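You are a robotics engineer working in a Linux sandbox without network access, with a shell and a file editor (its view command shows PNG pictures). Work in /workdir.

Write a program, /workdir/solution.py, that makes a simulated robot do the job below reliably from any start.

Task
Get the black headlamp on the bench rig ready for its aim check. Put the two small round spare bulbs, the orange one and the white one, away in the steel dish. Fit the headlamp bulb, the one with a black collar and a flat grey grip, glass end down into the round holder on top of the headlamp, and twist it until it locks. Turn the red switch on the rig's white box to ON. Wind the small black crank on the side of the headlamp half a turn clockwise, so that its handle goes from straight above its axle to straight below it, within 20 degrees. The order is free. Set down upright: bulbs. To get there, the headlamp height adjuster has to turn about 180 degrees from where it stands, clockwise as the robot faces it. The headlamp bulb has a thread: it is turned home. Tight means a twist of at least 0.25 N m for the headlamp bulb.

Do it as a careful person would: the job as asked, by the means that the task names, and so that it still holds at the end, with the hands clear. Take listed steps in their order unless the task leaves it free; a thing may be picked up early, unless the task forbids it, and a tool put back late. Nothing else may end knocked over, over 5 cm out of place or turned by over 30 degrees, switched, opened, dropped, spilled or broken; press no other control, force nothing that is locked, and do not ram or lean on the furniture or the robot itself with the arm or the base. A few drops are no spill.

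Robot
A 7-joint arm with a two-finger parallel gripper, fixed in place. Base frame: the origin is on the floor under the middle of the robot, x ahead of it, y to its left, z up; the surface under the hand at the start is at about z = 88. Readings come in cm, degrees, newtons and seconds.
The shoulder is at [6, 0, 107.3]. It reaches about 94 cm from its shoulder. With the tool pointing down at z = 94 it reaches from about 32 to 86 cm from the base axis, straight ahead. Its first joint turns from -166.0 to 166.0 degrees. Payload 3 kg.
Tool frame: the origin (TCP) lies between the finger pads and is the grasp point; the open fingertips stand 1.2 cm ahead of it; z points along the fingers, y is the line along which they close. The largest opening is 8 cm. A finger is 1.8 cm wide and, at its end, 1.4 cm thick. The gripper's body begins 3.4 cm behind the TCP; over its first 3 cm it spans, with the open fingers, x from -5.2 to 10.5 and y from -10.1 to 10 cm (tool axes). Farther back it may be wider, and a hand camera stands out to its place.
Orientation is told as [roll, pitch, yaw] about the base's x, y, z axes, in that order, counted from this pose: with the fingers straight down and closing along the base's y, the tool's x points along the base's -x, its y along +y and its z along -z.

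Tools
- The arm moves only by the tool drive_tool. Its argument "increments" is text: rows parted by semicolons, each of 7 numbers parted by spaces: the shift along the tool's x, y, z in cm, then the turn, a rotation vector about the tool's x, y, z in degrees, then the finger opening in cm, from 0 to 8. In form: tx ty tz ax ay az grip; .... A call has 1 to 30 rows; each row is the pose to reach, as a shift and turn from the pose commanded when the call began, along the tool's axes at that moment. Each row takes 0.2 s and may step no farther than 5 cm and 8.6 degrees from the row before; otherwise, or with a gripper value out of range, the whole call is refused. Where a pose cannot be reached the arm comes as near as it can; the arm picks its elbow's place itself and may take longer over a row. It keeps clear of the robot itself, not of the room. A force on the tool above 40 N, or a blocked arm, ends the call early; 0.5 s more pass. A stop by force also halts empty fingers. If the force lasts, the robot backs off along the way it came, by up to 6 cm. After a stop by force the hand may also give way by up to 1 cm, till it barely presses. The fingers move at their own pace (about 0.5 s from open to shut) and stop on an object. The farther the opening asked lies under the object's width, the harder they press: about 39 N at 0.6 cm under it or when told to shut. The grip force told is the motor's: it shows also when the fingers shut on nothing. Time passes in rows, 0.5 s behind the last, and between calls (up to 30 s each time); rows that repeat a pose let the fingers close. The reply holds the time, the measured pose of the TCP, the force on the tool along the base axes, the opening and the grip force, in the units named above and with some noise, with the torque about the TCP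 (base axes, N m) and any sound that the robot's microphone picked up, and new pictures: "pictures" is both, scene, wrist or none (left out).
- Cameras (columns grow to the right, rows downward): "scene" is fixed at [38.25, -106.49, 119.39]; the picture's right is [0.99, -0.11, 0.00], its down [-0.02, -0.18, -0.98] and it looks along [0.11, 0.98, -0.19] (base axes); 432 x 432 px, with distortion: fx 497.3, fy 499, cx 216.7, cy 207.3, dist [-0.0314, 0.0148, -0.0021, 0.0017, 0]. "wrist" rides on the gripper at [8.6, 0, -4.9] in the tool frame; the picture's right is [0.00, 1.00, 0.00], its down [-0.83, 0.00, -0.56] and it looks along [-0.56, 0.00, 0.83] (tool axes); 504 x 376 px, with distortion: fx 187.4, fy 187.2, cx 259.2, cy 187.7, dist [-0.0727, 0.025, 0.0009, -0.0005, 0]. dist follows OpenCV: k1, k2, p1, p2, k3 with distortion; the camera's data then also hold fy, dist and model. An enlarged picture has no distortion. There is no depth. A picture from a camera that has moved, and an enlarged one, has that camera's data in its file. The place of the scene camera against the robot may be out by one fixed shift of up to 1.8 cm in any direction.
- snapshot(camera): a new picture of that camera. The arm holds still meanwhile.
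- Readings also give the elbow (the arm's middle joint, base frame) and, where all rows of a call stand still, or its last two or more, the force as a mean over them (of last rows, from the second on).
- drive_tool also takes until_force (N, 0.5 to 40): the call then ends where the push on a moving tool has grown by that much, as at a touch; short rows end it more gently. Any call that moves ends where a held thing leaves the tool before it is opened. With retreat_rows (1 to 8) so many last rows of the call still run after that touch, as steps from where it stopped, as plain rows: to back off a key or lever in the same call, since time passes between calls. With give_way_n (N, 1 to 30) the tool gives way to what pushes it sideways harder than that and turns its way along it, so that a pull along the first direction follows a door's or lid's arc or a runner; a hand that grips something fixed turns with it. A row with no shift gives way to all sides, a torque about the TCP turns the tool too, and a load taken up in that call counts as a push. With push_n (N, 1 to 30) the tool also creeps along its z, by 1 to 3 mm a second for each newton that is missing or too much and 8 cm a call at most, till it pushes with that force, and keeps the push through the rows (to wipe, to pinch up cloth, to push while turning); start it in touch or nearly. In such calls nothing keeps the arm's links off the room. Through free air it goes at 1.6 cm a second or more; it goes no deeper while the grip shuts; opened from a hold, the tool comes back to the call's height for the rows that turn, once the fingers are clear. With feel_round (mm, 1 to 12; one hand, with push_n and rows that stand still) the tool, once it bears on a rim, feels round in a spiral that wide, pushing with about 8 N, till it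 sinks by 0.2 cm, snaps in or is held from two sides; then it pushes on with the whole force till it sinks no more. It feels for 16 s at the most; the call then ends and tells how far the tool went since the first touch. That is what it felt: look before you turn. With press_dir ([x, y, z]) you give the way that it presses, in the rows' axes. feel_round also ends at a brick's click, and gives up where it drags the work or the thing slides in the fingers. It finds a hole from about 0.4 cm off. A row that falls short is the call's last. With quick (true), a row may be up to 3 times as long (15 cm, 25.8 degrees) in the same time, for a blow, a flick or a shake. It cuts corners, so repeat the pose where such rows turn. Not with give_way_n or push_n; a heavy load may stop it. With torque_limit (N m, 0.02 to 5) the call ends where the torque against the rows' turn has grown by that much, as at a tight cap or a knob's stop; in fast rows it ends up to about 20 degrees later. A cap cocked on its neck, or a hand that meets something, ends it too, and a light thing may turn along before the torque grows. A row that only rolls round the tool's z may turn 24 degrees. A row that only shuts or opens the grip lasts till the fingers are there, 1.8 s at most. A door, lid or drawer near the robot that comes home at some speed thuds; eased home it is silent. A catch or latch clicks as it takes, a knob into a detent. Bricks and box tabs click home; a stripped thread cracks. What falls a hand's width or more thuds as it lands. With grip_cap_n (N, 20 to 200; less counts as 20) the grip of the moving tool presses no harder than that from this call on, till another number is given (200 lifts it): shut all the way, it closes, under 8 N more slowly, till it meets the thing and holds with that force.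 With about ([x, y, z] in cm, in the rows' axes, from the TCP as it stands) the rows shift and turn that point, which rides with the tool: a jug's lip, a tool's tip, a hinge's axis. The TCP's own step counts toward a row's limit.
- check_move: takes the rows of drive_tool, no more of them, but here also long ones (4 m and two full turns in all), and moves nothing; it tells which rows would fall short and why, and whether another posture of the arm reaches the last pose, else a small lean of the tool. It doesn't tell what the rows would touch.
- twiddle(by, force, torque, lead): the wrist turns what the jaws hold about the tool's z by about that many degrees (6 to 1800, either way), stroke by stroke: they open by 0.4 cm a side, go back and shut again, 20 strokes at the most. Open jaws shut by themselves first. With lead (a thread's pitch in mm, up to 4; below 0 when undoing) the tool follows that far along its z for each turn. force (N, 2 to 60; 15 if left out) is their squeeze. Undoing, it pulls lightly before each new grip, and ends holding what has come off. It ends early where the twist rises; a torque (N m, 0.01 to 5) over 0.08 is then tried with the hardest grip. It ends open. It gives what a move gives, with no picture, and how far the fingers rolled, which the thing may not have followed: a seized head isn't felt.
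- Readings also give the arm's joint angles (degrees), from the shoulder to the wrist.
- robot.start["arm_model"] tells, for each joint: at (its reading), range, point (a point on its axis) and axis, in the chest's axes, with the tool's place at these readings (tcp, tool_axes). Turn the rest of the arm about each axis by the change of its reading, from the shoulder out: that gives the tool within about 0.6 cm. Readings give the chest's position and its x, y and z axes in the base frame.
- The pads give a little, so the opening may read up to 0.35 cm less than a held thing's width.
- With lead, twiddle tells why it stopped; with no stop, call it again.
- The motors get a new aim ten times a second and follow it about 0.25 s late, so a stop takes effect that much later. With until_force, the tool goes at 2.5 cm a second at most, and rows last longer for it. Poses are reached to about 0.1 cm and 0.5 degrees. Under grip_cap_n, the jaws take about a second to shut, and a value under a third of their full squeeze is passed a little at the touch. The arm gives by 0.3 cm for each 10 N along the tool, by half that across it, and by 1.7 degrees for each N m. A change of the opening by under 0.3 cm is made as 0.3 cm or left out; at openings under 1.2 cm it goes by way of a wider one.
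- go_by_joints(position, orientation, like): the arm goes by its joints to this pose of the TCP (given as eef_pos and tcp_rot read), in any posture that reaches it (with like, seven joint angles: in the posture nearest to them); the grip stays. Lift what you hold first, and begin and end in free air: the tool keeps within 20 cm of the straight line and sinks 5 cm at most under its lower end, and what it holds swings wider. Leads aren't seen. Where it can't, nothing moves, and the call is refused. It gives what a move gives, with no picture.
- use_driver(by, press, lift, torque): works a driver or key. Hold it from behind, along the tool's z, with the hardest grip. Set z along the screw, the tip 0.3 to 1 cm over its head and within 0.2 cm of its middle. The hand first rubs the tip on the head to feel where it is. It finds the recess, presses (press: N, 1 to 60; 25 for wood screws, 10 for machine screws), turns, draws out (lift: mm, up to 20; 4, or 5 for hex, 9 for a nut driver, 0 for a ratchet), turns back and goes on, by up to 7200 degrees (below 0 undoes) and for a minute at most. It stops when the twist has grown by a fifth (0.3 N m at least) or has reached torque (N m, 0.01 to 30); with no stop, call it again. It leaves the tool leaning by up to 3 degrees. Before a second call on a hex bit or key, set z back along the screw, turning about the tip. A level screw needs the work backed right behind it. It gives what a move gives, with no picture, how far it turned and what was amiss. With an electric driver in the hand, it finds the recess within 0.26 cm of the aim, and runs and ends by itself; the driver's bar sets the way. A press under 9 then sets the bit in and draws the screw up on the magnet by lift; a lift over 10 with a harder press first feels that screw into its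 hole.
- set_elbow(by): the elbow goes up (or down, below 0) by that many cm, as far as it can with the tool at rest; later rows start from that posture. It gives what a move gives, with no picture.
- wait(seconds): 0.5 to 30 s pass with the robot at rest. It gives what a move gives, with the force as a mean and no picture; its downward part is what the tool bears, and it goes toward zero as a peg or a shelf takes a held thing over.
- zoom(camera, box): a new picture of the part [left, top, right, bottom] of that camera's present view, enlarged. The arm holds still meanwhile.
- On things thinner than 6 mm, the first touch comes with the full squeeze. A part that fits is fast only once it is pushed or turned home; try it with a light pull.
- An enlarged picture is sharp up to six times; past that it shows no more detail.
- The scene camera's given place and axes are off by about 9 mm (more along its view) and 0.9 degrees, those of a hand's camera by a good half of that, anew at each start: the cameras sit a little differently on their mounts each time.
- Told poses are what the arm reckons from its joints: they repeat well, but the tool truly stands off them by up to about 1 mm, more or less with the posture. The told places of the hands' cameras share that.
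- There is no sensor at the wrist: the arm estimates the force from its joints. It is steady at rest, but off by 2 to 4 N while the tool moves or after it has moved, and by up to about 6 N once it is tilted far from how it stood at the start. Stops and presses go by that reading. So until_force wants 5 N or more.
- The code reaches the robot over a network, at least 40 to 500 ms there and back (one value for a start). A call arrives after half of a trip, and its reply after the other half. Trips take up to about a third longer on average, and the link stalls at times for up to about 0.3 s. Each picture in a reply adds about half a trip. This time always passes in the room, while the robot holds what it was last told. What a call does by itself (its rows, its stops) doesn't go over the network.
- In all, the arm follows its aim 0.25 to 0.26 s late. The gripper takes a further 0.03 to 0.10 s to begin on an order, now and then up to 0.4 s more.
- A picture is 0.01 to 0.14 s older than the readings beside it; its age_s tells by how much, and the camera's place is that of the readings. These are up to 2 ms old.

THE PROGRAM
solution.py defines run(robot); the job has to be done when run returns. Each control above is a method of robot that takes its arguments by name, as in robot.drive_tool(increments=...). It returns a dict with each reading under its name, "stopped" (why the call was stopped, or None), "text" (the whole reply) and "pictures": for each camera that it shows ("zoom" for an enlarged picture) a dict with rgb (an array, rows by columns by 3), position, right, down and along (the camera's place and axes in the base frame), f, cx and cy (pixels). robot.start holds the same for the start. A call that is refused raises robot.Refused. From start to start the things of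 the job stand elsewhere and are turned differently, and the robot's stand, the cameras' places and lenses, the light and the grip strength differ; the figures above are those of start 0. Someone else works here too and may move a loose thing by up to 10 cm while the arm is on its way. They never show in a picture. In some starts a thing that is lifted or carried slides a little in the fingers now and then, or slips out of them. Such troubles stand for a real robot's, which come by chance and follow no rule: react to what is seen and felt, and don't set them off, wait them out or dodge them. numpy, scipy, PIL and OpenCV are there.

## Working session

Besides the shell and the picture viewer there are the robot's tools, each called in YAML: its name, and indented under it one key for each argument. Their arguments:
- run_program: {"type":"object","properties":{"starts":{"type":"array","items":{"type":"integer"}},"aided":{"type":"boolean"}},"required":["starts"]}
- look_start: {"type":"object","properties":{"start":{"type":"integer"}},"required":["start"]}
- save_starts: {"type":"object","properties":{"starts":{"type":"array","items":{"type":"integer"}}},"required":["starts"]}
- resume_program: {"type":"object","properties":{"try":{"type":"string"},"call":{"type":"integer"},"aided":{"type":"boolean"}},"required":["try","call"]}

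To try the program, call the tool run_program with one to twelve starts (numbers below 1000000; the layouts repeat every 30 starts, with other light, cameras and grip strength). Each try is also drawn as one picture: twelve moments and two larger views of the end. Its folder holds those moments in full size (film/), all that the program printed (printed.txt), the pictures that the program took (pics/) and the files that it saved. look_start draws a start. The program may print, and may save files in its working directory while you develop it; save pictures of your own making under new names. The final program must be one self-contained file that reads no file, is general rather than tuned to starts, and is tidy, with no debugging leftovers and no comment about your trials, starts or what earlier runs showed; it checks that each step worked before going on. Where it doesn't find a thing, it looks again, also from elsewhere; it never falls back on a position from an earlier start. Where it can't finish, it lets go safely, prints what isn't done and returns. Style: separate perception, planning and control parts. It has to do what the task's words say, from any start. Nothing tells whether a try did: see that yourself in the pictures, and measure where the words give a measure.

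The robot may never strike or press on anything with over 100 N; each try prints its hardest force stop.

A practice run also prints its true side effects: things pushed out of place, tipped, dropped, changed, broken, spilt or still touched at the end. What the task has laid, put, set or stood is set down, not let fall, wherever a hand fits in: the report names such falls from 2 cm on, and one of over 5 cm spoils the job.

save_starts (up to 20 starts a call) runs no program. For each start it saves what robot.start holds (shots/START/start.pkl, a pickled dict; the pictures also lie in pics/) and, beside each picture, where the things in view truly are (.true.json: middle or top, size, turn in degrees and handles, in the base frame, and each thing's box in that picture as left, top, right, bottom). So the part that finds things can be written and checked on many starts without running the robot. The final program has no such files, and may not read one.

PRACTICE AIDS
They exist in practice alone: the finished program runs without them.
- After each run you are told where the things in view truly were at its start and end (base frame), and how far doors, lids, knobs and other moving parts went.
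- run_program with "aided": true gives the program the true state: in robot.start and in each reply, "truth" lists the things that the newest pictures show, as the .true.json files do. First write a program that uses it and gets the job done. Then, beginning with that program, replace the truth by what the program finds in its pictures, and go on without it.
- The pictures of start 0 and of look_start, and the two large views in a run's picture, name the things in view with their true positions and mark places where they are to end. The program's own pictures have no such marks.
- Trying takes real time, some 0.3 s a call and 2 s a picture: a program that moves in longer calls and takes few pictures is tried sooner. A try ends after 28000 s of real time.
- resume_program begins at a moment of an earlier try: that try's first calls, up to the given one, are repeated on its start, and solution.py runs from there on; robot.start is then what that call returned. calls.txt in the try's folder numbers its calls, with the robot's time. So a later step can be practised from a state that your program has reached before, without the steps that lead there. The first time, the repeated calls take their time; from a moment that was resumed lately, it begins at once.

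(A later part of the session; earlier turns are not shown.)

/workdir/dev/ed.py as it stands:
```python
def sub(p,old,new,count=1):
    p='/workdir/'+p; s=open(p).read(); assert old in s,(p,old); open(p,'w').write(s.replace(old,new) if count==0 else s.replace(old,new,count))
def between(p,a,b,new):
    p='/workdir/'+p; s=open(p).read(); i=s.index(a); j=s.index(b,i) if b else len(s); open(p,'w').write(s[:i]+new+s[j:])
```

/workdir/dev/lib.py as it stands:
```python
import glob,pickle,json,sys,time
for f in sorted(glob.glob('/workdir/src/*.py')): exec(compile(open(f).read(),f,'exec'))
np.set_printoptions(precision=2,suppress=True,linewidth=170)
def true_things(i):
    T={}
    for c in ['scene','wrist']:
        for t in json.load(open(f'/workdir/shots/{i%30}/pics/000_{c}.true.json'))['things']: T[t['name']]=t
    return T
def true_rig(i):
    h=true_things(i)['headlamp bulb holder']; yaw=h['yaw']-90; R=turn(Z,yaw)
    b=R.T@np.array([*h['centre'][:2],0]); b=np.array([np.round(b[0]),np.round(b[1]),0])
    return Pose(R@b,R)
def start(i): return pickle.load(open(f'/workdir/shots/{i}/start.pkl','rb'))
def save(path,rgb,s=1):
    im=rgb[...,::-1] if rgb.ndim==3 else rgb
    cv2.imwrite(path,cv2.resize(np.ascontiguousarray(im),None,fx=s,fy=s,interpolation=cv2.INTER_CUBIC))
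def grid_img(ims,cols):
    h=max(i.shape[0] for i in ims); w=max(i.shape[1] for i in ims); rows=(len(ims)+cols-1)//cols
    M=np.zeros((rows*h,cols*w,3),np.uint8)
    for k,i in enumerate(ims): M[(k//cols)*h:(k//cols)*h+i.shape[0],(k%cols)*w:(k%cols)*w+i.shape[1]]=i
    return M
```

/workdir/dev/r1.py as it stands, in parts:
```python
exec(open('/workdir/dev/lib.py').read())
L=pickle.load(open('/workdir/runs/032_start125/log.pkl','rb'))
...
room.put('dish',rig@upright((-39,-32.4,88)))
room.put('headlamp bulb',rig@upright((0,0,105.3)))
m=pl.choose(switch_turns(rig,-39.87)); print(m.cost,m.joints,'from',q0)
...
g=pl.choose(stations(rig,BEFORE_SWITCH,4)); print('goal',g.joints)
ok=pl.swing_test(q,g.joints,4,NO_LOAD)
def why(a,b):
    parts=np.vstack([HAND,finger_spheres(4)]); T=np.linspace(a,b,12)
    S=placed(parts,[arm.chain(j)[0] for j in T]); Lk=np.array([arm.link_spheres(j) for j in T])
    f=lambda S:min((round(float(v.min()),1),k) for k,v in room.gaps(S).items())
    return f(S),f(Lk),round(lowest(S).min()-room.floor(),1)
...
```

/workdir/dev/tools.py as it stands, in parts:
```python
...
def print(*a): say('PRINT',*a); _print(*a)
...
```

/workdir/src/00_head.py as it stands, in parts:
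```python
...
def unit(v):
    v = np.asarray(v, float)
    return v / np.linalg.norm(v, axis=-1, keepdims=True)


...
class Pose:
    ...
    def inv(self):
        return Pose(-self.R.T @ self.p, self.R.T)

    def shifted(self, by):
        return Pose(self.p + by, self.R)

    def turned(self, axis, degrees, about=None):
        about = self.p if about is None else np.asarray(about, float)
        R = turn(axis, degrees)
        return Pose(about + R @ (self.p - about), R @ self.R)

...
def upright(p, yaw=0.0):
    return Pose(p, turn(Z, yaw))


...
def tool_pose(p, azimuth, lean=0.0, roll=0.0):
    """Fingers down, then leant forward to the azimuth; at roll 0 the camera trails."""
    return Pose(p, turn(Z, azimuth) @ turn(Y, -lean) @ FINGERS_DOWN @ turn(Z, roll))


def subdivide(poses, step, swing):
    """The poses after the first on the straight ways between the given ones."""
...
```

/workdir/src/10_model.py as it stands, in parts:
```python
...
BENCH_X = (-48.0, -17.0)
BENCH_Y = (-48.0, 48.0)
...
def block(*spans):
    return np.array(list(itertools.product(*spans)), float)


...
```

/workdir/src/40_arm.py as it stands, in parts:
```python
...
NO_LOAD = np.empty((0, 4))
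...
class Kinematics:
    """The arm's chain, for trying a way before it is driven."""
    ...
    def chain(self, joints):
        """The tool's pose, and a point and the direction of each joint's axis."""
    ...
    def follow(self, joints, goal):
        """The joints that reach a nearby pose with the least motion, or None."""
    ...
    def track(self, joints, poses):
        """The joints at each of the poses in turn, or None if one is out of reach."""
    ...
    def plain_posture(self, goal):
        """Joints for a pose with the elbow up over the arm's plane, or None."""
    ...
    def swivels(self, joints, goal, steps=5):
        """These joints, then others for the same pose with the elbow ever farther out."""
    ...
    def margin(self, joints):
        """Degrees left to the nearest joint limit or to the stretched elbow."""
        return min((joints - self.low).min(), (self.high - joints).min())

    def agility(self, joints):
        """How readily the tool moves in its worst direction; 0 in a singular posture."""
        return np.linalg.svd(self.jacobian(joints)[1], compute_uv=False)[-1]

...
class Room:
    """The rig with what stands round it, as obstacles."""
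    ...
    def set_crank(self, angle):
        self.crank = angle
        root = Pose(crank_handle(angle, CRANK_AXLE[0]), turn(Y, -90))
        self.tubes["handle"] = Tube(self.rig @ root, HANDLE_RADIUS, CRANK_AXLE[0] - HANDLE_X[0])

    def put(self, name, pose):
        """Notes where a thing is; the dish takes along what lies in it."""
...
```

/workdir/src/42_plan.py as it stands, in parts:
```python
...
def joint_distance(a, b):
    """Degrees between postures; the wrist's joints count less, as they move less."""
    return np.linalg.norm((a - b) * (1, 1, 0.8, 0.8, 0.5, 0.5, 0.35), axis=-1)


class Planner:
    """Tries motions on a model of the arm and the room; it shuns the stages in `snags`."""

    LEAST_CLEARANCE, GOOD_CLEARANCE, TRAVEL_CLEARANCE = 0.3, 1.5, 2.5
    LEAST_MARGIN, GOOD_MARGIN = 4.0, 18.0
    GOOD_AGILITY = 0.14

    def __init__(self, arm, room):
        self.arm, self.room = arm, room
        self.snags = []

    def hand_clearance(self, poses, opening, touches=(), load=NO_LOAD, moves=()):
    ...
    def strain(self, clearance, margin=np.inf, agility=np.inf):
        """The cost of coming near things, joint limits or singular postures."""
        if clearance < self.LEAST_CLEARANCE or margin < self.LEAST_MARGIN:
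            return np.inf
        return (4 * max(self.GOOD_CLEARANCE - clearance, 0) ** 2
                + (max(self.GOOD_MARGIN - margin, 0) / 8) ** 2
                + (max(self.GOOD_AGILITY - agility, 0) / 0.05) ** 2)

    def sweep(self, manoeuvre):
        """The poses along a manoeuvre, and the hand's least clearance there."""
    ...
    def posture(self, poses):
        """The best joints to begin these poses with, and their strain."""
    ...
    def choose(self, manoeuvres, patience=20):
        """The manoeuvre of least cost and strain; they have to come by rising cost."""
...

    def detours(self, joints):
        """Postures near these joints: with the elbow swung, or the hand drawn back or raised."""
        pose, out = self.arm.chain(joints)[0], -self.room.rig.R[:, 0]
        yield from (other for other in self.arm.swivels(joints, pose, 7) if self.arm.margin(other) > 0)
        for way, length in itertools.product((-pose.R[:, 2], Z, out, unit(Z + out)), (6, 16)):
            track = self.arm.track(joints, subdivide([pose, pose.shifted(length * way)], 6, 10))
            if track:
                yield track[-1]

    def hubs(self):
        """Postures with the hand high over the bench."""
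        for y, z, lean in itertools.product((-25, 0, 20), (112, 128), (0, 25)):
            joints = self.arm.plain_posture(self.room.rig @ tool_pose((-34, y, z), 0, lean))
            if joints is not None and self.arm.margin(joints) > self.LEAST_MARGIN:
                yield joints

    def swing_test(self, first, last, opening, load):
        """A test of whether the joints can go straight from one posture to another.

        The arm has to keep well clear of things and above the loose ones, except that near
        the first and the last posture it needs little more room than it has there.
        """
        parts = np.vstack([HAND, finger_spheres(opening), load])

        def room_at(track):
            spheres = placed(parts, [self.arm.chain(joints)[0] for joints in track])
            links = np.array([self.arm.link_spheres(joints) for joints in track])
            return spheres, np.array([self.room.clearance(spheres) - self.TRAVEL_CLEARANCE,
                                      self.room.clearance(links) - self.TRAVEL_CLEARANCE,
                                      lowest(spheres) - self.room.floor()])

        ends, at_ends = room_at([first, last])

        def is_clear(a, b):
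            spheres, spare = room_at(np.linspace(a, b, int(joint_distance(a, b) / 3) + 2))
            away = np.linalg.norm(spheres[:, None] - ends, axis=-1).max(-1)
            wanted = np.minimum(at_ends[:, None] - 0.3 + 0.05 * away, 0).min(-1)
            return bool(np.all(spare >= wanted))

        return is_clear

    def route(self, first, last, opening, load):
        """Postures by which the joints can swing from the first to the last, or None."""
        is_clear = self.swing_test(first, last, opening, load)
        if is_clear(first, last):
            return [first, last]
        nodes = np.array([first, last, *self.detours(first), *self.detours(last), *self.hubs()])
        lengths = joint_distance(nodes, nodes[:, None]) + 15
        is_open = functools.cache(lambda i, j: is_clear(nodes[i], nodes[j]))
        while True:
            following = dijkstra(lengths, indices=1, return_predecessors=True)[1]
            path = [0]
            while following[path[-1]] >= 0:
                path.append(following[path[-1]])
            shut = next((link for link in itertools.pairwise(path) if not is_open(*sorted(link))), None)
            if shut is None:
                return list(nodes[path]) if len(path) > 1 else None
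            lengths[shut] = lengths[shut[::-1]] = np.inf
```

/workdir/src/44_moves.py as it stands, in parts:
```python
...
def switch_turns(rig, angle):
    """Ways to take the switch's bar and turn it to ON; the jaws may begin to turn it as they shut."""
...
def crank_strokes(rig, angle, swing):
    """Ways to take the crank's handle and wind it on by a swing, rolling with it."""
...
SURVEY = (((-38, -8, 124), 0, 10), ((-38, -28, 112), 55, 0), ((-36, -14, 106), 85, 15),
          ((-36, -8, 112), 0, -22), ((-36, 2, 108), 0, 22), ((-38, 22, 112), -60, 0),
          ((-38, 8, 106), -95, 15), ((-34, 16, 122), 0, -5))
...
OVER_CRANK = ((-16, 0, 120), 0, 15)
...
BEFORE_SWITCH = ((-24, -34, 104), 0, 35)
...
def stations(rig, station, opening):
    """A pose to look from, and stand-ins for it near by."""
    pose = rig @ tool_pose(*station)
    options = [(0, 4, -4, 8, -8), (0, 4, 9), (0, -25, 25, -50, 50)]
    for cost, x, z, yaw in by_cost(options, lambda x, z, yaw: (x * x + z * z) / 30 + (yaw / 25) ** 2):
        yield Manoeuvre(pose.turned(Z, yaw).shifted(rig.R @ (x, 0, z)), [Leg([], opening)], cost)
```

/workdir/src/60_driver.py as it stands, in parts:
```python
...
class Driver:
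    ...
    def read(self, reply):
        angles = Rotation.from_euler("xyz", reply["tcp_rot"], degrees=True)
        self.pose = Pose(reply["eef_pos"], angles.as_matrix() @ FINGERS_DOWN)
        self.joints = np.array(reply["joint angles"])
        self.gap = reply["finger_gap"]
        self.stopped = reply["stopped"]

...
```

```bash
cd /workdir && python3 - <<'EOF'
exec(open('/workdir/dev/ed.py').read())
sub('src/42_plan.py','''    def hubs(self):''','''    def bridges(self, first, last):
        """Postures that take the hand straight from where it is in one posture to where it is in the other."""
        for a, b in ((first, last), (last, first)):
            yield from self.arm.track(a, subdivide([self.arm.chain(a)[0], self.arm.chain(b)[0]], 8, 20)) or ()

    def hubs(self):''')
sub('src/42_plan.py','''        nodes = np.array([first, last, *self.detours(first), *self.detours(last), *self.hubs()])''',
'''        nodes = np.array([first, last, *self.detours(first), *self.detours(last),
                          *self.bridges(first, last), *self.hubs()])''')
EOF
python3 dev/r1.py | tail -3
cat > dev/r2.py <<'EOF'
exec(open('/workdir/dev/lib.py').read())
for i in map(int,sys.argv[1:]):
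    arm=Kinematics(start(i)); rig=true_rig(i); room=Room(rig,arm.shoulder); pl=Planner(arm,room)
    room.put('headlamp bulb',rig@upright((0,0,105.3))); out=[]
    def go(q,ms,tag):
        m=pl.choose(ms)
        if m is None: out.append(tag+':NOPLAN'); return q
        t=time.time(); r=pl.route(q,m.joints,4,NO_LOAD) if q is not None else [0,0]; t=time.time()-t
        out.append('%s:%s%s'%(tag,len(r) if r else 'NONE','(%.0fs)'%t if t>3 else ''))
        return arm.track(m.joints,pl.sweep(m)[0])[-1]
    q=go(None,stations(rig,BEFORE_SWITCH,4),'look')
    for a in (-45,-40):
        q=go(q,switch_turns(rig,a),'sw'); q=go(q,stations(rig,BEFORE_SWITCH,4),'look')
    q=go(q,stations(rig,OVER_CRANK,4),'lookc')
    for k in range(3):
        q=go(q,crank_strokes(rig,60*k,60),'cr'); room.set_crank(60*k+60)
    q=go(q,stations(rig,OVER_CRANK,4),'lookc'); q=go(q,stations(rig,SURVEY[0],4),'end')
    print(i,*out,flush=True)
EOF
(timeout 550 python3 dev/r2.py $(seq 0 14) > /tmp/r2a.txt 2>&1 &  timeout 550 python3 dev/r2.py $(seq 15 29) > /tmp/r2b.txt 2>&1; wait); cat /tmp/r2a.txt /tmp/r2b.txt
```

```text
[-110.   41.  105.  169.  -33.  -13.   38.] True to goal False ((-5.6, 'bench'), (4.5, 'robot'), np.float64(-10.3)) hubs 0
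goal-hubs 9
None 12.451956033706665
0 look:2 sw:3 look:3 sw:2 look:3 lookc:2 cr:2 cr:3 cr:3 lookc:2 end:2
1 look:2 sw:2 look:4(7s) sw:2 look:4(7s) lookc:3 cr:2 cr:3 cr:3 lookc:2 end:2
2 look:2 sw:2 look:3 sw:2 look:3 lookc:3 cr:2 cr:3 cr:3 lookc:2 end:2
3 look:2 sw:2 look:3 sw:2 look:3 lookc:2 cr:2 cr:3 cr:3 lookc:2 end:2
4 look:2 sw:2 look:3 sw:2 look:2 lookc:3 cr:2 cr:3 cr:3 lookc:2 end:2
Traceback (most recent call last):
  File "/workdir/dev/r2.py", line 13, in <module>
    q=go(q,switch_turns(rig,a),'sw'); q=go(q,stations(rig,BEFORE_SWITCH,4),'look')
  File "/workdir/dev/r2.py", line 10, in go
    return arm.track(m.joints,pl.sweep(m)[0])[-1]
           ~~~~~~~~~~~~~~~~~~~~~~~~~~~~~~~~~~^^^^
TypeError: 'NoneType' object is not subscriptable
15 look:2 sw:2 look:3 sw:3 look:3 lookc:2 cr:2 cr:3 cr:3 lookc:2 end:2
16 look:2 sw:2 look:3 sw:2 look:3 lookc:2 cr:2 cr:3 cr:5(4s) lookc:3 end:2
17 look:2 sw:2 look:3 sw:2 look:3 lookc:3 cr:2 cr:3 cr:4(6s) lookc:2 end:2
18 look:2 sw:2 look:3 sw:2 look:3 lookc:2 cr:2 cr:4 cr:4(3s) lookc:3 end:2
19 look:2 sw:3 look:3 sw:2 look:2 lookc:3 cr:2 cr:3 cr:3 lookc:2 end:2
20 look:2 sw:2 look:3 sw:2 look:3 lookc:2 cr:2 cr:4 cr:5(3s) lookc:3 end:2
21 look:2 sw:2 look:3 sw:2 look:3 lookc:3 cr:2 cr:3 cr:3 lookc:2 end:2
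22 look:2 sw:2 look:3 sw:2 look:3 lookc:3 cr:2 cr:3 cr:4(6s) lookc:2 end:2
23 look:2 sw:2 look:3 sw:2 look:3 lookc:3 cr:2 cr:3 cr:3 lookc:2 end:2
24 look:2 sw:3 look:3 sw:2 look:3 lookc:2 cr:2 cr:3 cr:3 lookc:2 end:2
25 look:2 sw:2 look:3 sw:2 look:3 lookc:3 cr:2 cr:3 cr:3 lookc:2 end:2
26 look:2 sw:2 look:2 sw:2 look:2 lookc:3 cr:2 cr:3 cr:3 lookc:2 end:2
27 look:2 sw:2 look:3 sw:2 look:3 lookc:3 cr:2 cr:3 cr:4(6s) lookc:3 end:2
28 look:2 sw:2 look:4(5s) sw:2 look:4(5s) lookc:3 cr:2 cr:3 cr:3 lookc:3 end:2
29 look:2 sw:3 look:3 sw:2 look:2 lookc:3 cr:2 cr:3 cr:3 lookc:2 end:2
```

```bash
cd /workdir && cat >> dev/r1.py <<'EOF'
print(arm.low,arm.high)
for j in tr[::2]: print(j.round(0),'%.1f %.2f'%(arm.margin(j),arm.agility(j)))
for a,b in ((q,g.joints),(g.joints,q)):
    print('bridge'); j=a
    for P in subdivide([arm.chain(a)[0],arm.chain(b)[0]],2,6):
        j=arm.follow(j,P)
        if j is None: break
        print(j.round(0),'%.1f'%arm.margin(j))
EOF
sed -i 's/^t=time.time(); print(pl.route.*$//; s/^for d in pl.detours.*$//' dev/r1.py; python3 dev/r1.py | tail -42
```

```text
11.559205828675548 [-44.49 -25.13  72.82 146.16 -38.24  26.95  53.71] from [  6.1 -25.3  14.3 160.6 -27.2  12.6  46.1]
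end [-89.23  38.62  85.68 161.55 -30.46 -19.58  31.45] [-19.77 -37.56  99.21]
goal [  5.59 -25.29  14.69 160.71 -27.5   12.21  46.24]
at first ((3.1, 'switch'), (7.2, 'robot'), np.float64(1.0)) at goal ((8.1, 'switch'), (8.2, 'mast head'), np.float64(9.9))
direct False ((-4.0, 'bench'), (5.2, 'dish'), np.float64(-8.7))
9 hubs
goal-hubs 9
[-164.  -99. -164.   27. -164.  -33. -209.] [164.  99. 164. 174. 164. 179. 119.]
[-44. -25.  73. 146. -38.  27.  54.] 27.8 0.17
[-54. -24.  80. 145. -42.  24.  57.] 28.9 0.16
[-65. -25.  88. 144. -45.  21.  59.] 30.2 0.17
[-64. -23.  86. 145. -45.  17.  59.] 29.2 0.16
[-64. -19.  83. 147. -44.  11.  60.] 27.4 0.13
[-64. -15.  80. 148. -44.   4.  60.] 25.7 0.10
[-66. -11.  79. 150. -44.  -2.  61.] 24.4 0.06
[-74.  -6.  84. 151. -43.  -9.  60.] 23.1 0.04
[-66.   3.  80. 155. -15. -14.  34.] 19.0 0.03
[-67.  13.  78. 156. -16. -18.  32.] 14.8 0.08
[-68.  23.  76. 156. -19. -22.  30.] 11.3 0.14
[-70.  33.  74. 156. -22. -24.  29.] 8.6 0.19
[-75.  38.  76. 157. -26. -24.  29.] 8.9 0.20
[-84.  38.  82. 160. -29. -21.  31.] 11.7 0.20
bridge
[-94.  31.  93. 162. -29. -18.  34.] 11.6
[-102.   25.  104.  163.  -28.  -16.   37.] 11.1
[-115.   21.  120.  163.  -28.  -12.   40.] 10.8
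[-131.   19.  139.  163.  -28.   -8.   42.] 10.8
[-147.   19.  157.  163.  -29.   -4.   45.] 6.8
[-158.   20.  171.  162.  -32.    2.   48.] -6.7
[-163.   23.  179.  161.  -36.    8.   52.] -15.2
[-166.   24.  185.  160.  -39.   14.   54.] -20.7
bridge
[ 10. -23.   8. 162. -23.   6.  43.] 11.9
[ 18. -21.  -2. 163. -18.   1.  38.] 10.8
[ 32. -19. -17. 164. -12.  -4.  32.] 10.0
[ 50. -20. -38. 164.  -9.  -8.  27.] 9.6
[ 67. -23. -58. 164. -10. -12.  25.] 9.6
[ 79. -28. -72. 164. -12. -15.  23.] 9.8
[ 86. -34. -83. 164. -14. -17.  21.] 10.4
[ 90. -42. -90. 163. -16. -19.  18.] 11.1
```

```bash
cd /workdir && python3 - <<'EOF'
exec(open('/workdir/dev/ed.py').read())
between('src/42_plan.py','    def bridges(','    def swing_test(','''    def hubs(self):
        """Postures with the hand high over the bench or over the rig."""
        places = [*block([-34], (-25, 0, 20), (112, 128)), *block([-14], (-20, 0), [126])]
        for place, lean in itertools.product(places, (0, 25)):
            joints = self.arm.plain_posture(self.room.rig @ tool_pose(place, 0, lean))
            if joints is not None and self.arm.margin(joints) > self.LEAST_MARGIN:
                yield joints

''')
sub('src/42_plan.py','''        nodes = np.array([first, last, *self.detours(first), *self.detours(last),
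                          *self.bridges(first, last), *self.hubs()])''','''        nodes = np.array([first, last, *self.detours(first), *self.detours(last), *self.hubs()])''')
sub('dev/r2.py','''        return arm.track(m.joints,pl.sweep(m)[0])[-1]''','''        P=pl.sweep(m)[0]; return (arm.track(m.joints,P) or arm.track(m.joints,[*P[:-1:2],P[-1]]))[-1]''')
EOF
(timeout 550 python3 dev/r2.py 5 6 7 8 9 1 > /tmp/r2a.txt 2>&1 &  timeout 550 python3 dev/r2.py 10 11 12 13 14 28 > /tmp/r2b.txt 2>&1; wait); cat /tmp/r2a.txt /tmp/r2b.txt
```

```text
5 look:2 sw:3 look:NONE(7s) sw:2 look:NONE(7s) lookc:3 cr:2 cr:3 cr:3 lookc:3 end:2
6 look:2 sw:2 look:3 sw:2 look:2 lookc:3 cr:2 cr:3 cr:3 lookc:2 end:2
7 look:2 sw:2 look:3 sw:2 look:3 lookc:2 cr:2 cr:3 cr:6(5s) lookc:3 end:2
8 look:2 sw:2 look:3 sw:2 look:3 lookc:3 cr:2 cr:3 cr:3 lookc:2 end:2
9 look:2 sw:2 look:3 sw:2 look:3 lookc:3 cr:2 cr:3 cr:3 lookc:2 end:2
1 look:2 sw:2 look:4(5s) sw:2 look:4(5s) lookc:3 cr:2 cr:3 cr:3 lookc:2 end:2
10 look:2 sw:2 look:3 sw:2 look:3 lookc:3 cr:2 cr:3 cr:3 lookc:2 end:2
11 look:2 sw:3 look:3 sw:2 look:2 lookc:3 cr:2 cr:3 cr:3 lookc:2 end:2
12 look:2 sw:2 look:2 sw:3 look:3 lookc:2 cr:2 cr:3 cr:3 lookc:2 end:2
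13 look:2 sw:2 look:2 sw:2 look:2 lookc:3 cr:2 cr:3 cr:3 lookc:2 end:2
14 look:2 sw:3 look:3 sw:2 look:3 lookc:2 cr:2 cr:3 cr:3 lookc:2 end:2
28 look:2 sw:2 look:3(4s) sw:2 look:3(4s) lookc:3 cr:2 cr:3 cr:3 lookc:3 end:2
```

```bash
cd /workdir && python3 - <<'EOF'
exec(open('/workdir/dev/ed.py').read())
between('src/42_plan.py','    def detours(','    def swing_test(','''    def carried_to(self, joints, goal):
        """The posture, if any, in which the arm ends when it takes the hand straight to a goal."""
        return (self.arm.track(joints, subdivide([self.arm.chain(joints)[0], goal], 6, 10)) or [])[-1:]

    def detours(self, joints):
        """Postures near these joints: with the elbow swung, or the hand drawn back or raised."""
        pose, out = self.arm.chain(joints)[0], -self.room.rig.R[:, 0]
        yield from (other for other in self.arm.swivels(joints, pose, 7) if self.arm.margin(other) > 0)
        for way, length in itertools.product((-pose.R[:, 2], Z, out, unit(Z + out)), (6, 16)):
            yield from self.carried_to(joints, pose.shifted(length * way))

    def bridges(self, first, last):
        """Postures part way from one to the other, with the hand raised."""
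        for share, rise in itertools.product((0.25, 0.5, 0.75), (10, 22)):
            joints = first + share * (last - first)
            yield from self.carried_to(joints, self.arm.chain(joints)[0].shifted(rise * Z))

    def hubs(self):
        """Postures with the hand high over the bench."""
        for y, z, lean in itertools.product((-25, 0, 20), (112, 128), (0, 25)):
            joints = self.arm.plain_posture(self.room.rig @ tool_pose((-34, y, z), 0, lean))
            if joints is not None and self.arm.margin(joints) > self.LEAST_MARGIN:
                yield joints

''')
sub('src/42_plan.py','''        nodes = np.array([first, last, *self.detours(first), *self.detours(last), *self.hubs()])''','''        nodes = np.array([first, last, *self.detours(first), *self.detours(last),
                          *self.bridges(first, last), *self.hubs()])''')
EOF
(timeout 550 python3 dev/r2.py 5 7 1 16 17 > /tmp/r2a.txt 2>&1 &  timeout 550 python3 dev/r2.py 18 20 22 27 28 > /tmp/r2b.txt 2>&1; wait); cat /tmp/r2a.txt /tmp/r2b.txt
```

```text
5 look:2 sw:3 look:NONE(10s) sw:2 look:NONE(10s) lookc:3 cr:2 cr:3 cr:3 lookc:3 end:2
7 look:2 sw:2 look:3 sw:2 look:3 lookc:2 cr:2 cr:3 cr:3 lookc:3 end:2
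1 look:2 sw:2 look:5(4s) sw:2 look:4(4s) lookc:3 cr:2 cr:3 cr:3 lookc:2 end:2
16 look:2 sw:2 look:3 sw:2 look:3 lookc:2 cr:2 cr:3 cr:5 lookc:3 end:2
17 look:2 sw:2 look:3 sw:2 look:4 lookc:3 cr:2 cr:3 cr:4(4s) lookc:2 end:2
18 look:2 sw:2 look:3 sw:2 look:3 lookc:2 cr:2 cr:3 cr:5 lookc:3 end:2
20 look:2 sw:2 look:3 sw:2 look:3 lookc:2 cr:2 cr:3 cr:5 lookc:3 end:2
22 look:2 sw:2 look:3 sw:2 look:4 lookc:3 cr:2 cr:3 cr:4(4s) lookc:2 end:2
27 look:2 sw:2 look:3 sw:2 look:3 lookc:3 cr:2 cr:4 cr:4 lookc:3 end:2
28 look:2 sw:2 look:4(4s) sw:2 look:4(4s) lookc:3 cr:2 cr:3 cr:3 lookc:3 end:2
```

```bash
cd /workdir && python3 - <<'EOF'
src=open('/workdir/dev/r1.py').read().split("print(arm.low")[0]
exec(src)
print('--')
for s in (0.25,0.5,0.75):
    j=q+s*(g.joints-q); P=arm.chain(j)[0]; print(s,j.round(0),rig.inv()(P.p),'lean',np.degrees(np.arccos(-P.R[2,2])))
D=[d for d in pl.detours(q) if ok(q,d)]
for b in pl.bridges(q,g.joints): print(b.round(0),rig.inv()(arm.chain(b)[0].p),'from first',sum(ok(d,b) for d in D),why(q,b),'to goal',ok(b,g.joints),'hubs',sum(ok(b,h) for h in H))
c=pl.choose(stations(rig,OVER_CRANK,4)); print(np.round(pl.route(q,c.joints,4,NO_LOAD)))
EOF
```

```text
11.559205828675548 [-44.49 -25.13  72.82 146.16 -38.24  26.95  53.71] from [  6.1 -25.3  14.3 160.6 -27.2  12.6  46.1]
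end [-89.23  38.62  85.68 161.55 -30.46 -19.58  31.45] [-19.77 -37.56  99.21]
goal [  5.59 -25.29  14.69 160.71 -27.5   12.21  46.24]
at first ((3.1, 'switch'), (7.2, 'robot'), np.float64(1.0)) at goal ((8.1, 'switch'), (8.2, 'mast head'), np.float64(9.9))
direct False ((-4.0, 'bench'), (5.2, 'dish'), np.float64(-8.7))
9 hubs
goal-hubs 9
--
0.25 [-66.  23.  68. 161. -30. -12.  35.] [-24.41 -35.47  88.23] lean 33.0249504572505
0.5 [-42.   7.  50. 161. -29.  -4.  39.] [-25.5  -37.43  86.44] lean 19.089181187829887
0.75 [-18.  -9.  32. 161. -28.   4.  43.] [-23.86 -37.35  92.94] lean 24.218123707176435
[-105.   34.  109.  161.  -37.   11.   44.] [-24.41 -35.47  98.23] from first 12 ((3.0, 'switch'), (7.2, 'robot'), np.float64(1.0)) to goal False hubs 0
[-113.   49.  128.  154.  -33.   35.   47.] [-24.41 -35.47 110.23] from first 11 ((2.8, 'switch'), (6.2, 'robot'), np.float64(1.0)) to goal False hubs 0
[-114.   27.  122.  159.  -44.   23.   49.] [-25.5  -37.43  96.44] from first 12 ((3.0, 'switch'), (7.2, 'robot'), np.float64(1.0)) to goal False hubs 0
[-116.   44.  135.  151.  -38.   48.   47.] [-25.5  -37.43 108.44] from first 11 ((2.7, 'switch'), (6.6, 'robot'), np.float64(1.0)) to goal False hubs 0
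[  4. -25.  14. 158.  -6.  23.  24.] [-23.87 -37.35 102.92] from first 0 ((-4.8, 'bench'), (5.5, 'dish'), np.float64(-9.5)) to goal True hubs 9
[  7. -34.  11. 147.  -3.  44.  19.] [-23.86 -37.35 114.93] from first 0 ((-3.6, 'bench'), (6.8, 'dish'), np.float64(-8.3)) to goal True hubs 9
[[ -89.   39.   86.  162.  -30.  -20.   31.]
 [-113.   50.  120.  156.  -30.    9.   44.]
 [   3.   41.   73.   70.  -53.   89.   67.]
 [  47.   22.    1.   73.  -12.   75.   50.]]
```

```bash
cd /workdir && python3 - <<'EOF'
exec(open('/workdir/dev/ed.py').read())
between('src/42_plan.py','    def carried_to(','    def swing_test(','''    def detours(self, joints):
        """Postures near these joints: with the elbow swung, or the hand drawn back or raised."""
        pose, out = self.arm.chain(joints)[0], -self.room.rig.R[:, 0]
        yield from (other for other in self.arm.swivels(joints, pose, 7) if self.arm.margin(other) > 0)
        for way, length in itertools.product((-pose.R[:, 2], Z, out, unit(Z + out)), (6, 16)):
            track = self.arm.track(joints, subdivide([pose, pose.shifted(length * way)], 6, 10))
            if track:
                yield track[-1]

    def hubs(self):
        """Postures with the hand high over the bench; at the highest, also with the elbow far out."""
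        for y, z, lean in itertools.product((-25, 0, 20), (112, 128), (0, 25)):
            pose = self.room.rig @ tool_pose((-34, y, z), 0, lean)
            plain = self.arm.plain_posture(pose)
            if plain is not None:
                swung = list(self.arm.swivels(plain, pose, 5))[-2:] if z > 120 else []
                yield from (joints for joints in (plain, *swung) if self.arm.margin(joints) > self.LEAST_MARGIN)

''')
sub('src/42_plan.py','''        nodes = np.array([first, last, *self.detours(first), *self.detours(last),
                          *self.bridges(first, last), *self.hubs()])''','''        nodes = np.array([first, last, *self.detours(first), *self.detours(last), *self.hubs()])''')
EOF
(timeout 550 python3 dev/r2.py 5 7 1 16 17 > /tmp/r2a.txt 2>&1 &  timeout 550 python3 dev/r2.py 18 20 22 27 28 > /tmp/r2b.txt 2>&1; wait); cat /tmp/r2a.txt /tmp/r2b.txt
```

```text
5 look:2 sw:3 look:NONE(8s) sw:2 look:NONE(8s) lookc:3 cr:2 cr:3 cr:3 lookc:3 end:2
7 look:2 sw:2 look:3 sw:2 look:3 lookc:2 cr:2 cr:3 cr:3 lookc:3 end:2
1 look:2 sw:2 look:4(5s) sw:2 look:4(5s) lookc:3 cr:2 cr:3 cr:3 lookc:2 end:2
16 look:2 sw:2 look:3 sw:2 look:3 lookc:2 cr:2 cr:3 cr:3 lookc:3 end:2
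17 look:2 sw:2 look:3 sw:2 look:3 lookc:3 cr:2 cr:3 cr:3(4s) lookc:2 end:2
18 look:2 sw:2 look:3 sw:2 look:3 lookc:2 cr:2 cr:4 cr:3 lookc:3 end:2
20 look:2 sw:2 look:3 sw:2 look:3 lookc:2 cr:2 cr:4 cr:3 lookc:3 end:2
22 look:2 sw:2 look:3 sw:2 look:3 lookc:3 cr:2 cr:3 cr:3(4s) lookc:2 end:2
27 look:2 sw:2 look:3 sw:2 look:3 lookc:3 cr:2 cr:4(3s) cr:4(4s) lookc:3 end:2
28 look:2 sw:2 look:3(4s) sw:2 look:3(4s) lookc:3 cr:2 cr:3 cr:3 lookc:3 end:2
```

```bash
cd /workdir && python3 - <<'EOF'
exec(open('/workdir/dev/ed.py').read())
between('src/42_plan.py','    def hubs(','    def swing_test(','''    def hubs(self):
        """Postures with the hand high over the bench, and over the rig with the elbow up or far out."""
        places = [*block([-34], (-25, 0, 20), (112, 128)), *block([-14], (-20, 0), [124])]
        for place, lean in itertools.product(places, (0, 25)):
            pose = self.room.rig @ tool_pose(place, 0, lean)
            plain = self.arm.plain_posture(pose)
            if plain is not None:
                swung = list(self.arm.swivels(plain, pose, 6))[-2:] if place[0] > BENCH_X[1] else []
                yield from (joints for joints in (plain, *swung) if self.arm.margin(joints) > self.LEAST_MARGIN)

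''')
EOF
(timeout 550 python3 dev/r2.py 5 7 1 16 17 > /tmp/r2a.txt 2>&1 &  timeout 550 python3 dev/r2.py 18 20 22 27 28 > /tmp/r2b.txt 2>&1; wait); cat /tmp/r2a.txt /tmp/r2b.txt
```

```text
5 look:2 sw:3 look:NONE(8s) sw:2 look:NONE(9s) lookc:3 cr:2 cr:3 cr:3 lookc:3 end:2
7 look:2 sw:2 look:3 sw:2 look:3 lookc:2 cr:2 cr:3 cr:4 lookc:3 end:2
1 look:2 sw:2 look:4(6s) sw:2 look:4(6s) lookc:3 cr:2 cr:3 cr:3 lookc:2 end:2
16 look:2 sw:2 look:3 sw:2 look:3 lookc:2 cr:2 cr:3 cr:4 lookc:3 end:2
17 look:2 sw:2 look:3 sw:2 look:3 lookc:3 cr:2 cr:3 cr:3 lookc:2 end:2
18 look:2 sw:2 look:3 sw:2 look:3 lookc:2 cr:2 cr:4 cr:4 lookc:3 end:2
20 look:2 sw:2 look:3 sw:2 look:3 lookc:2 cr:2 cr:4 cr:4 lookc:3 end:2
22 look:2 sw:2 look:3 sw:2 look:3 lookc:3 cr:2 cr:3 cr:3 lookc:2 end:2
27 look:2 sw:2 look:3 sw:2 look:3 lookc:3 cr:2 cr:3 cr:3 lookc:3 end:2
28 look:2 sw:2 look:3(4s) sw:2 look:3(4s) lookc:3 cr:2 cr:3 cr:3 lookc:3 end:2
```

```bash
cd /workdir && python3 - <<'EOF'
src=open('/workdir/dev/r1.py').read().split("print(arm.low")[0]
exec(src)
print('--')
D=[d for d in pl.detours(q) if ok(q,d)]
up=D[[i for i,d in enumerate(D) if arm.chain(d)[0].p[2]>112][0]]; print('up',up.round(0))
for place in [(-34,-25,128),(-34,0,128),(-14,-20,124),(-14,0,124),(-34,20,128)]:
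    P=rig@tool_pose(place,0,25); plain=arm.plain_posture(P)
    t=arm.track(up,subdivide([arm.chain(up)[0],P],6,10))
    print(place,'plain',plain.round(0),why(up,plain))
    if t: print('   carried',t[-1].round(0),ok(up,t[-1]),why(up,t[-1]),'| to plain',ok(t[-1],plain),why(t[-1],plain),'hubs',sum(ok(t[-1],h) for h in H))
for d4 in (30,60):
    j=up-d4*np.eye(7)[3]; print('unfold',j.round(0),rig.inv()(arm.chain(j)[0].p),ok(up,j),why(up,j),'hubs',sum(ok(j,h) for h in H))
    j=up*np.array([1,0,1,1,1,1,1])-d4*np.eye(7)[3]; print('erect',j.round(0),rig.inv()(arm.chain(j)[0].p),ok(up,j),why(up,j),'hubs',sum(ok(j,h) for h in H))
EOF
```

```text
11.559205828675548 [-44.49 -25.13  72.82 146.16 -38.24  26.95  53.71] from [  6.1 -25.3  14.3 160.6 -27.2  12.6  46.1]
end [-89.23  38.62  85.68 161.55 -30.46 -19.58  31.45] [-19.77 -37.56  99.21]
goal [  5.59 -25.29  14.69 160.71 -27.5   12.21  46.24]
at first ((3.1, 'switch'), (7.2, 'robot'), np.float64(1.0)) at goal ((8.1, 'switch'), (8.2, 'mast head'), np.float64(9.9))
direct False ((-4.0, 'bench'), (5.2, 'dish'), np.float64(-8.7))
18 hubs
goal-hubs 12
--
up [-113.   50.  120.  156.  -30.    9.   44.]
(-34, -25, 128) plain [ 38. -38.   5. 130. -14.  70.  46.] ((-0.5, 'bench'), (6.1, 'robot'), np.float64(-5.2))
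(-34, 0, 128) plain [ 59.  -1.   6.  94. -23.  77.  68.] ((-0.3, 'white box'), (6.1, 'robot'), np.float64(-0.5))
(-14, -20, 124) plain [ 30.  -6.   3. 107. -16.  58.  39.] ((-4.5, 'white box'), (4.1, 'white box'), np.float64(-2.6))
   carried [-102.    7.  138.  107.  -22.   60.   44.] True ((5.3, 'white box'), (6.1, 'robot'), np.float64(17.0)) | to plain True ((9.6, 'white box'), (11.3, 'robot'), np.float64(23.6)) hubs 15
(-14, 0, 124) plain [ 47.  21.   2.  71. -20.  72.  53.] ((-6.5, 'white box'), (0.5, 'white box'), np.float64(1.3))
   carried [-101.  -26.  137.   72.    1.   70.   43.] True ((5.1, 'white box'), (6.1, 'robot'), np.float64(17.0)) | to plain True ((13.0, 'blue box'), (9.1, 'robot'), np.float64(29.9)) hubs 15Traceback (most recent call last):
  File "<stdin>", line 9, in <module>
AttributeError: 'NoneType' object has no attribute 'round'
```

```bash
cd /workdir && python3 - <<'EOF'
exec(open('/workdir/dev/ed.py').read())
between('src/42_plan.py','    def detours(','    def swing_test(','''    def detours(self, joints):
        """Postures to go on to: with the elbow swung, or the hand drawn back, raised or high over the rig."""
        rig, pose = self.room.rig, self.arm.chain(joints)[0]
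        yield from (other for other in self.arm.swivels(joints, pose, 7) if self.arm.margin(other) > 0)
        ways = (-pose.R[:, 2], Z, -rig.R[:, 0], unit(Z - rig.R[:, 0]))
        paths = [[pose.shifted(length * way)] for way in ways for length in (6, 16)]
        for path in (*paths, [pose.shifted(16 * Z), rig @ tool_pose((-14, -15, 124), 0, 20)]):
            track = self.arm.track(joints, subdivide([pose, *path], 6, 10))
            if track:
                yield track[-1]

    def hubs(self):
        """Postures with the hand high over the bench."""
        for y, z, lean in itertools.product((-25, 0, 20), (112, 128), (0, 25)):
            joints = self.arm.plain_posture(self.room.rig @ tool_pose((-34, y, z), 0, lean))
            if joints is not None and self.arm.margin(joints) > self.LEAST_MARGIN:
                yield joints

''')
EOF
(timeout 550 python3 dev/r2.py 5 7 1 16 17 > /tmp/r2a.txt 2>&1 &  timeout 550 python3 dev/r2.py 18 20 22 27 28 > /tmp/r2b.txt 2>&1; wait); cat /tmp/r2a.txt /tmp/r2b.txt
```

```text
5 look:2 sw:3 look:NONE(7s) sw:2 look:NONE(7s) lookc:3 cr:2 cr:3 cr:3 lookc:3 end:2
7 look:2 sw:2 look:3 sw:2 look:3 lookc:2 cr:2 cr:3 cr:4 lookc:3 end:2
1 look:2 sw:2 look:4(5s) sw:2 look:4(5s) lookc:3 cr:2 cr:3 cr:3 lookc:2 end:2
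16 look:2 sw:2 look:3 sw:2 look:3 lookc:2 cr:2 cr:3 cr:3 lookc:3 end:2
17 look:2 sw:2 look:3 sw:2 look:3 lookc:3 cr:2 cr:3 cr:3 lookc:2 end:2
18 look:2 sw:2 look:3 sw:2 look:3 lookc:2 cr:2 cr:4 cr:4 lookc:3 end:2
20 look:2 sw:2 look:3 sw:2 look:3 lookc:2 cr:2 cr:4 cr:4 lookc:3 end:2
22 look:2 sw:2 look:3 sw:2 look:3 lookc:3 cr:2 cr:3 cr:3 lookc:2 end:2
27 look:2 sw:2 look:3 sw:2 look:3 lookc:3 cr:2 cr:4(4s) cr:3 lookc:3 end:2
28 look:2 sw:2 look:3(4s) sw:2 look:3(4s) lookc:3 cr:2 cr:3 cr:3 lookc:3 end:2
```

```bash
cd /workdir && python3 - <<'EOF'
src=open('/workdir/dev/r1.py').read().split("print(arm.low")[0]
exec(src)
print('--')
pose=arm.chain(q)[0]; j=q
for P in subdivide([pose,pose.shifted(16*Z),rig@tool_pose((-14,-15,124),0,20)],6,10):
    j=arm.follow(j,P); print(j.round(0),round(arm.margin(j),1))
D=[d for d in pl.detours(q) if ok(q,d)]
print([ (ok(d,j),why(d,j)) for d in D][-5:])
print(pl.route(q,g.joints,4,NO_LOAD))
arm=Kinematics(start(5)); rig=true_rig(5); print(rig.p,rig.R[0])
EOF
```

```text
11.559205828675548 [-44.49 -25.13  72.82 146.16 -38.24  26.95  53.71] from [  6.1 -25.3  14.3 160.6 -27.2  12.6  46.1]
end [-89.23  38.62  85.68 161.55 -30.46 -19.58  31.45] [-19.77 -37.56  99.21]
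goal [  5.59 -25.29  14.69 160.71 -27.5   12.21  46.24]
at first ((3.1, 'switch'), (7.2, 'robot'), np.float64(1.0)) at goal ((8.1, 'switch'), (8.2, 'mast head'), np.float64(9.9))
direct False ((-4.0, 'bench'), (5.2, 'dish'), np.float64(-8.7))
9 hubs
goal-hubs 9
--
[-102.   41.  101.  161.  -32.  -10.   37.] 13.0
[-110.   46.  112.  159.  -31.   -1.   41.] 15.0
[-113.   50.  120.  156.  -30.    9.   44.] 18.4
[-111.   43.  127.  149.  -29.   16.   48.] 24.6
[-109.   36.  132.  142.  -27.   24.   50.] 32.2
[-105.   29.  134.  133.  -25.   34.   51.] 30.0
[-101.   20.  134.  123.  -22.   44.   49.] 29.6
[-97.  10. 133. 111. -18.  55.  46.] 31.0
[-95.  -3. 131.  96. -10.  66.  39.] 33.5
[(False, ((-1.2, 'white box'), (4.4, 'robot'), np.float64(4.3))), (False, ((-1.9, 'white box'), (6.8, 'robot'), np.float64(7.0))), (True, ((4.6, 'white box'), (6.1, 'robot'), np.float64(17.0))), (False, ((-3.1, 'white box'), (3.0, 'robot'), np.float64(1.0))), (False, ((-2.0, 'white box'), (4.5, 'robot'), np.float64(5.3)))]
[array([-89.23,  38.62,  85.68, 161.55, -30.46, -19.58,  31.45]), array([-113.27,   50.13,  120.26,  155.6 ,  -29.97,    8.57,   44.12]), array([-94.71,  -3.01, 130.53,  96.48, -10.34,  65.62,  39.29]), array([ 18.52, -37.09,   4.87, 146.1 , -16.23,  39.47,  33.08]), array([  5.59, -25.29,  14.69, 160.71, -27.5 ,  12.21,  46.24])]
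[72. 50.  0.] [1. 0. 0.]
```

```bash
cd /workdir && python3 - <<'EOF'
exec(open('/workdir/dev/lib.py').read())
arm=Kinematics(start(5)); rig=true_rig(5); room=Room(rig,arm.shoulder); pl=Planner(arm,room)
room.put('headlamp bulb',rig@upright((0,0,105.3)))
g=pl.choose(stations(rig,BEFORE_SWITCH,4))
for a in (-45,-40):
    m=pl.choose(switch_turns(rig,a)); P=pl.sweep(m)[0]; print(a,m.cost,m.joints)
    j=m.joints
    for p in P:
        j=arm.follow(j,p)
    print('fine end',j.round(0),arm.margin(j))
    q=arm.track(m.joints,[*P[:-1:2],P[-1]])[-1]; print('coarse',q.round(0))
    pose=arm.chain(q)[0]; j=q
    for p in subdivide([pose,pose.shifted(16*Z),rig@tool_pose((-14,-15,124),0,20)],6,10):
        j=arm.follow(j,p); print('   ',j.round(0),round(arm.margin(j),1))
# all options with their strain
import itertools as it
for m in it.islice(switch_turns(rig,-45),0,84):
    P,c=pl.sweep(m); j,s=pl.posture(P)
    if s+pl.strain(c)<25:
        t=arm.track(j,[*P[:-1:2],P[-1]]); print('c%.1f cl%.1f s%.1f'%(m.cost,c,s),'lean %.0f'%np.degrees(np.arccos(-(rig.inv()@P[0].turned(rig.R[:,0],0)).R[2,2])),j.round(0),'margin %.0f ag %.2f'%(min(map(arm.margin,t)),min(map(arm.agility,t))))
EOF
```

```text
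-45 11.329419005422247 [-49.56  -0.26  86.86 137.97 -68.79  59.79  69.6 ]
fine end [ -91.   59.   82.  146. -116.    5.  103.] 16.340197132316547
coarse [ -90.   57.   81.  145. -119.    3.  107.]
    [ -95.   37.   89.  146. -103.  -13.  105.] 14.0
    [-112.   16.  105.  139. -106.  -31.  123.] -3.9
    [-125.   16.  121.  131. -120.  -35.  143.] -24.3
    [-132.    9.  136.  120. -135.  -37.  165.] -46.3
    [-135.    3.  147.  107. -151.  -41.  186.] -66.9
    [-133.   -6.  152.   93. -163.  -49.  200.] -80.7
    [-132.  -17.  153.   76. -169.  -61.  206.] -87.4
    [-134.  -33.  154.   48. -169.  -78.  209.] -90.0Traceback (most recent call last):
  File "<stdin>", line 14, in <module>
AttributeError: 'NoneType' object has no attribute 'round'
```

```bash
cd /workdir && python3 - <<'EOF'
exec(open('/workdir/dev/ed.py').read())
between('src/42_plan.py','    def detours(','    def hubs(','''    def detours(self, joints):
        """Postures near these joints: with the elbow swung, or the hand drawn back or raised."""
        pose, out = self.arm.chain(joints)[0], -self.room.rig.R[:, 0]
        yield from (other for other in self.arm.swivels(joints, pose, 7) if self.arm.margin(other) > 0)
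        for way, length in itertools.product((-pose.R[:, 2], Z, out, unit(Z + out)), (6, 16)):
            track = self.arm.track(joints, subdivide([pose, pose.shifted(length * way)], 6, 10))
            if track:
                yield track[-1]

    def strays(self, first, last):
        """Postures picked at random round the way from one to the other, with the hand over the bench."""
        between = first + self.random.random((1000, 1)) * (last - first)
        for joints in between + self.random.normal(0, 30, between.shape):
            x, y, z = self.room.rig.inv()(self.arm.chain(joints)[0].p)
            if self.arm.margin(joints) > 8 and -48 < x < -10 and abs(y) < 48 and 105 < z < 135:
                yield joints

''')
between('src/42_plan.py','    def route(',None,'''    def route(self, first, last, opening, load):
        """Postures by which the joints can swing from the first to the last, or None."""
        is_clear = self.swing_test(first, last, opening, load)
        if is_clear(first, last):
            return [first, last]
        nodes = [first, last, *self.detours(first), *self.detours(last), *self.hubs()]
        is_open = functools.cache(lambda i, j: is_clear(nodes[i], nodes[j]))
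        path = shortest_path(np.array(nodes), is_open)
        if path is None:
            nodes += itertools.islice((joints for joints in self.strays(first, last) if is_clear(joints, joints)), 30)
            path = shortest_path(np.array(nodes), is_open)
        return path
''')
sub('src/42_plan.py','''class Planner:''','''def shortest_path(nodes, is_open):
    """The postures on the shortest open way from the first node to the second, or None."""
    lengths = joint_distance(nodes, nodes[:, None]) + 15
    while True:
        following = dijkstra(lengths, indices=1, return_predecessors=True)[1]
        path = [0]
        while following[path[-1]] >= 0:
            path.append(following[path[-1]])
        shut = next((link for link in itertools.pairwise(path) if not is_open(*sorted(link))), None)
        if shut is None:
            return list(nodes[path]) if len(path) > 1 else None
        lengths[shut] = lengths[shut[::-1]] = np.inf


class Planner:''')
sub('src/42_plan.py','''        self.snags = []
''','''        self.snags, self.random = [], np.random.default_rng(0)
''')
exec(open('/workdir/dev/lib.py').read())
arm=Kinematics(start(5)); rig=true_rig(5); room=Room(rig,arm.shoulder); pl=Planner(arm,room)
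room.put('headlamp bulb',rig@upright((0,0,105.3)))
g=pl.choose(stations(rig,BEFORE_SWITCH,4))
for q in ([-89.23,38.62,85.68,161.55,-30.46,-19.58,31.45],[-90.,57,81,145,-119,3,107]):
    for k in range(4):
        t=time.time(); r=pl.route(np.array(q),g.joints,4,NO_LOAD); print('%.0fs'%(time.time()-t),r and [(j.round(0).astype(int).tolist(),rig.inv()(arm.chain(j)[0].p).round(0).tolist(),round(np.degrees(np.arccos(-arm.chain(j)[0].R[2,2])))) for j in r[1:-1]])
EOF
```

```text
12s [([-102, 37, 95, 172, -33, -23, 33], [-26.0, -38.0, 99.0], 57), ([-28, -20, 89, 132, -36, -3, 23], [-42.0, 8.0, 110.0], 53)]
13s [([-102, 37, 95, 172, -33, -23, 33], [-26.0, -38.0, 99.0], 57), ([-13, 35, 77, 125, -23, -13, 43], [-34.0, 10.0, 115.0], 67)]
12s [([-102, 37, 95, 172, -33, -23, 33], [-26.0, -38.0, 99.0], 57), ([-36, -19, 83, 139, -43, -14, 40], [-33.0, -0.0, 108.0], 53)]
12s [([-102, 37, 95, 172, -33, -23, 33], [-26.0, -38.0, 99.0], 57), ([-55, 21, 101, 137, -33, -2, 52], [-27.0, -4.0, 113.0], 52)]
7s [([-96, 31, 89, 145, -100, -17, 105], [-19.0, -38.0, 105.0], 56), ([10, -18, 42, 151, -31, -16, 65], [-38.0, -4.0, 111.0], 55)]
7s [([-97, 56, 96, 154, -106, 2, 105], [-25.0, -32.0, 107.0], 61), ([-26, 20, 88, 124, -70, 20, 107], [-35.0, 6.0, 111.0], 45)]
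7s [([-96, 31, 89, 145, -100, -17, 105], [-19.0, -38.0, 105.0], 56), ([-66, 26, 116, 136, -86, -7, 54], [-38.0, -2.0, 119.0], 63)]
7s [([-96, 31, 89, 145, -100, -17, 105], [-19.0, -38.0, 105.0], 56), ([3, -27, 35, 154, -55, -18, 51], [-35.0, -11.0, 113.0], 57)]
```

```bash
cd /workdir && python3 - <<'EOF'
exec(open('/workdir/dev/ed.py').read())
between('src/42_plan.py','    def detours(','    def swing_test(','''    def detours(self, joints):
        """Postures near these joints: with the elbow swung, or the hand drawn back or raised."""
        pose, out = self.arm.chain(joints)[0], -self.room.rig.R[:, 0]
        yield from itertools.islice(self.arm.swivels(joints, pose, 7), 1, None)
        for way, length in itertools.product((-pose.R[:, 2], Z, out, unit(Z + out)), (6, 16)):
            track = self.arm.track(joints, subdivide([pose, pose.shifted(length * way)], 6, 10))
            if track:
                yield track[-1]

    def hubs(self):
        """Postures with the hand high over the bench."""
        for y, z, lean in itertools.product((-25, 0, 20), (112, 128), (0, 25)):
            joints = self.arm.plain_posture(self.room.rig @ tool_pose((-34, y, z), 0, lean))
            if joints is not None:
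                yield joints

    def strays(self, first, last):
        """Postures picked at random round the way from one to the other, with the hand over the bench."""
        between = first + self.random.random((1000, 1)) * (last - first)
        for joints in between + self.random.normal(0, 30, between.shape):
            x, y, z = self.room.rig.inv()(self.arm.chain(joints)[0].p)
            if BENCH_X[0] < x < BENCH_X[1] and BENCH_Y[0] < y < BENCH_Y[1] and 105 < z < 135:
                yield joints

''')
between('src/42_plan.py','    def route(',None,'''    def route(self, first, last, opening, load):
        """Postures by which the joints can swing from the first to the last, or None."""
        is_clear, nodes = self.swing_test(first, last, opening, load), [first, last]
        is_open = functools.cache(lambda i, j: is_clear(nodes[i], nodes[j]))
        handy = itertools.chain(self.detours(first), self.detours(last), self.hubs())
        for postures, count in (((), 0), (handy, None), (self.strays(first, last), 30)):
            nodes += itertools.islice((joints for joints in postures
                                       if self.arm.margin(joints) > self.LEAST_MARGIN and is_clear(joints, joints)), count)
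            path = shortest_path(np.array(nodes), is_open)
            if path is not None:
                return path
        return None
''')
EOF
(timeout 570 python3 dev/r2.py $(seq 0 14) > /tmp/r2a.txt 2>&1 &  timeout 570 python3 dev/r2.py $(seq 15 29) > /tmp/r2b.txt 2>&1; wait); cat /tmp/r2a.txt /tmp/r2b.txt | grep -E 'NO|s\)|Err'; cat /tmp/r2a.txt /tmp/r2b.txt | wc -l
```

```text
1 look:2 sw:2 look:4(4s) sw:2 look:4(4s) lookc:3 cr:2 cr:3 cr:3 lookc:2 end:2
5 look:2 sw:3 look:4(5s) sw:2 look:4(3s) lookc:3 cr:2 cr:3 cr:3 lookc:3 end:2
7 look:2 sw:2 look:3 sw:2 look:3 lookc:2 cr:2 cr:3 cr:6(4s) lookc:3 end:2
17 look:2 sw:2 look:3 sw:2 look:3 lookc:3 cr:2 cr:3 cr:4(4s) lookc:2 end:2
22 look:2 sw:2 look:3 sw:2 look:3 lookc:3 cr:2 cr:3 cr:4(4s) lookc:2 end:2
27 look:2 sw:2 look:3 sw:2 look:3 lookc:3 cr:2 cr:4(3s) cr:4(4s) lookc:3 end:2
28 look:2 sw:2 look:3(3s) sw:2 look:3(3s) lookc:3 cr:2 cr:3 cr:3 lookc:3 end:2
30
```

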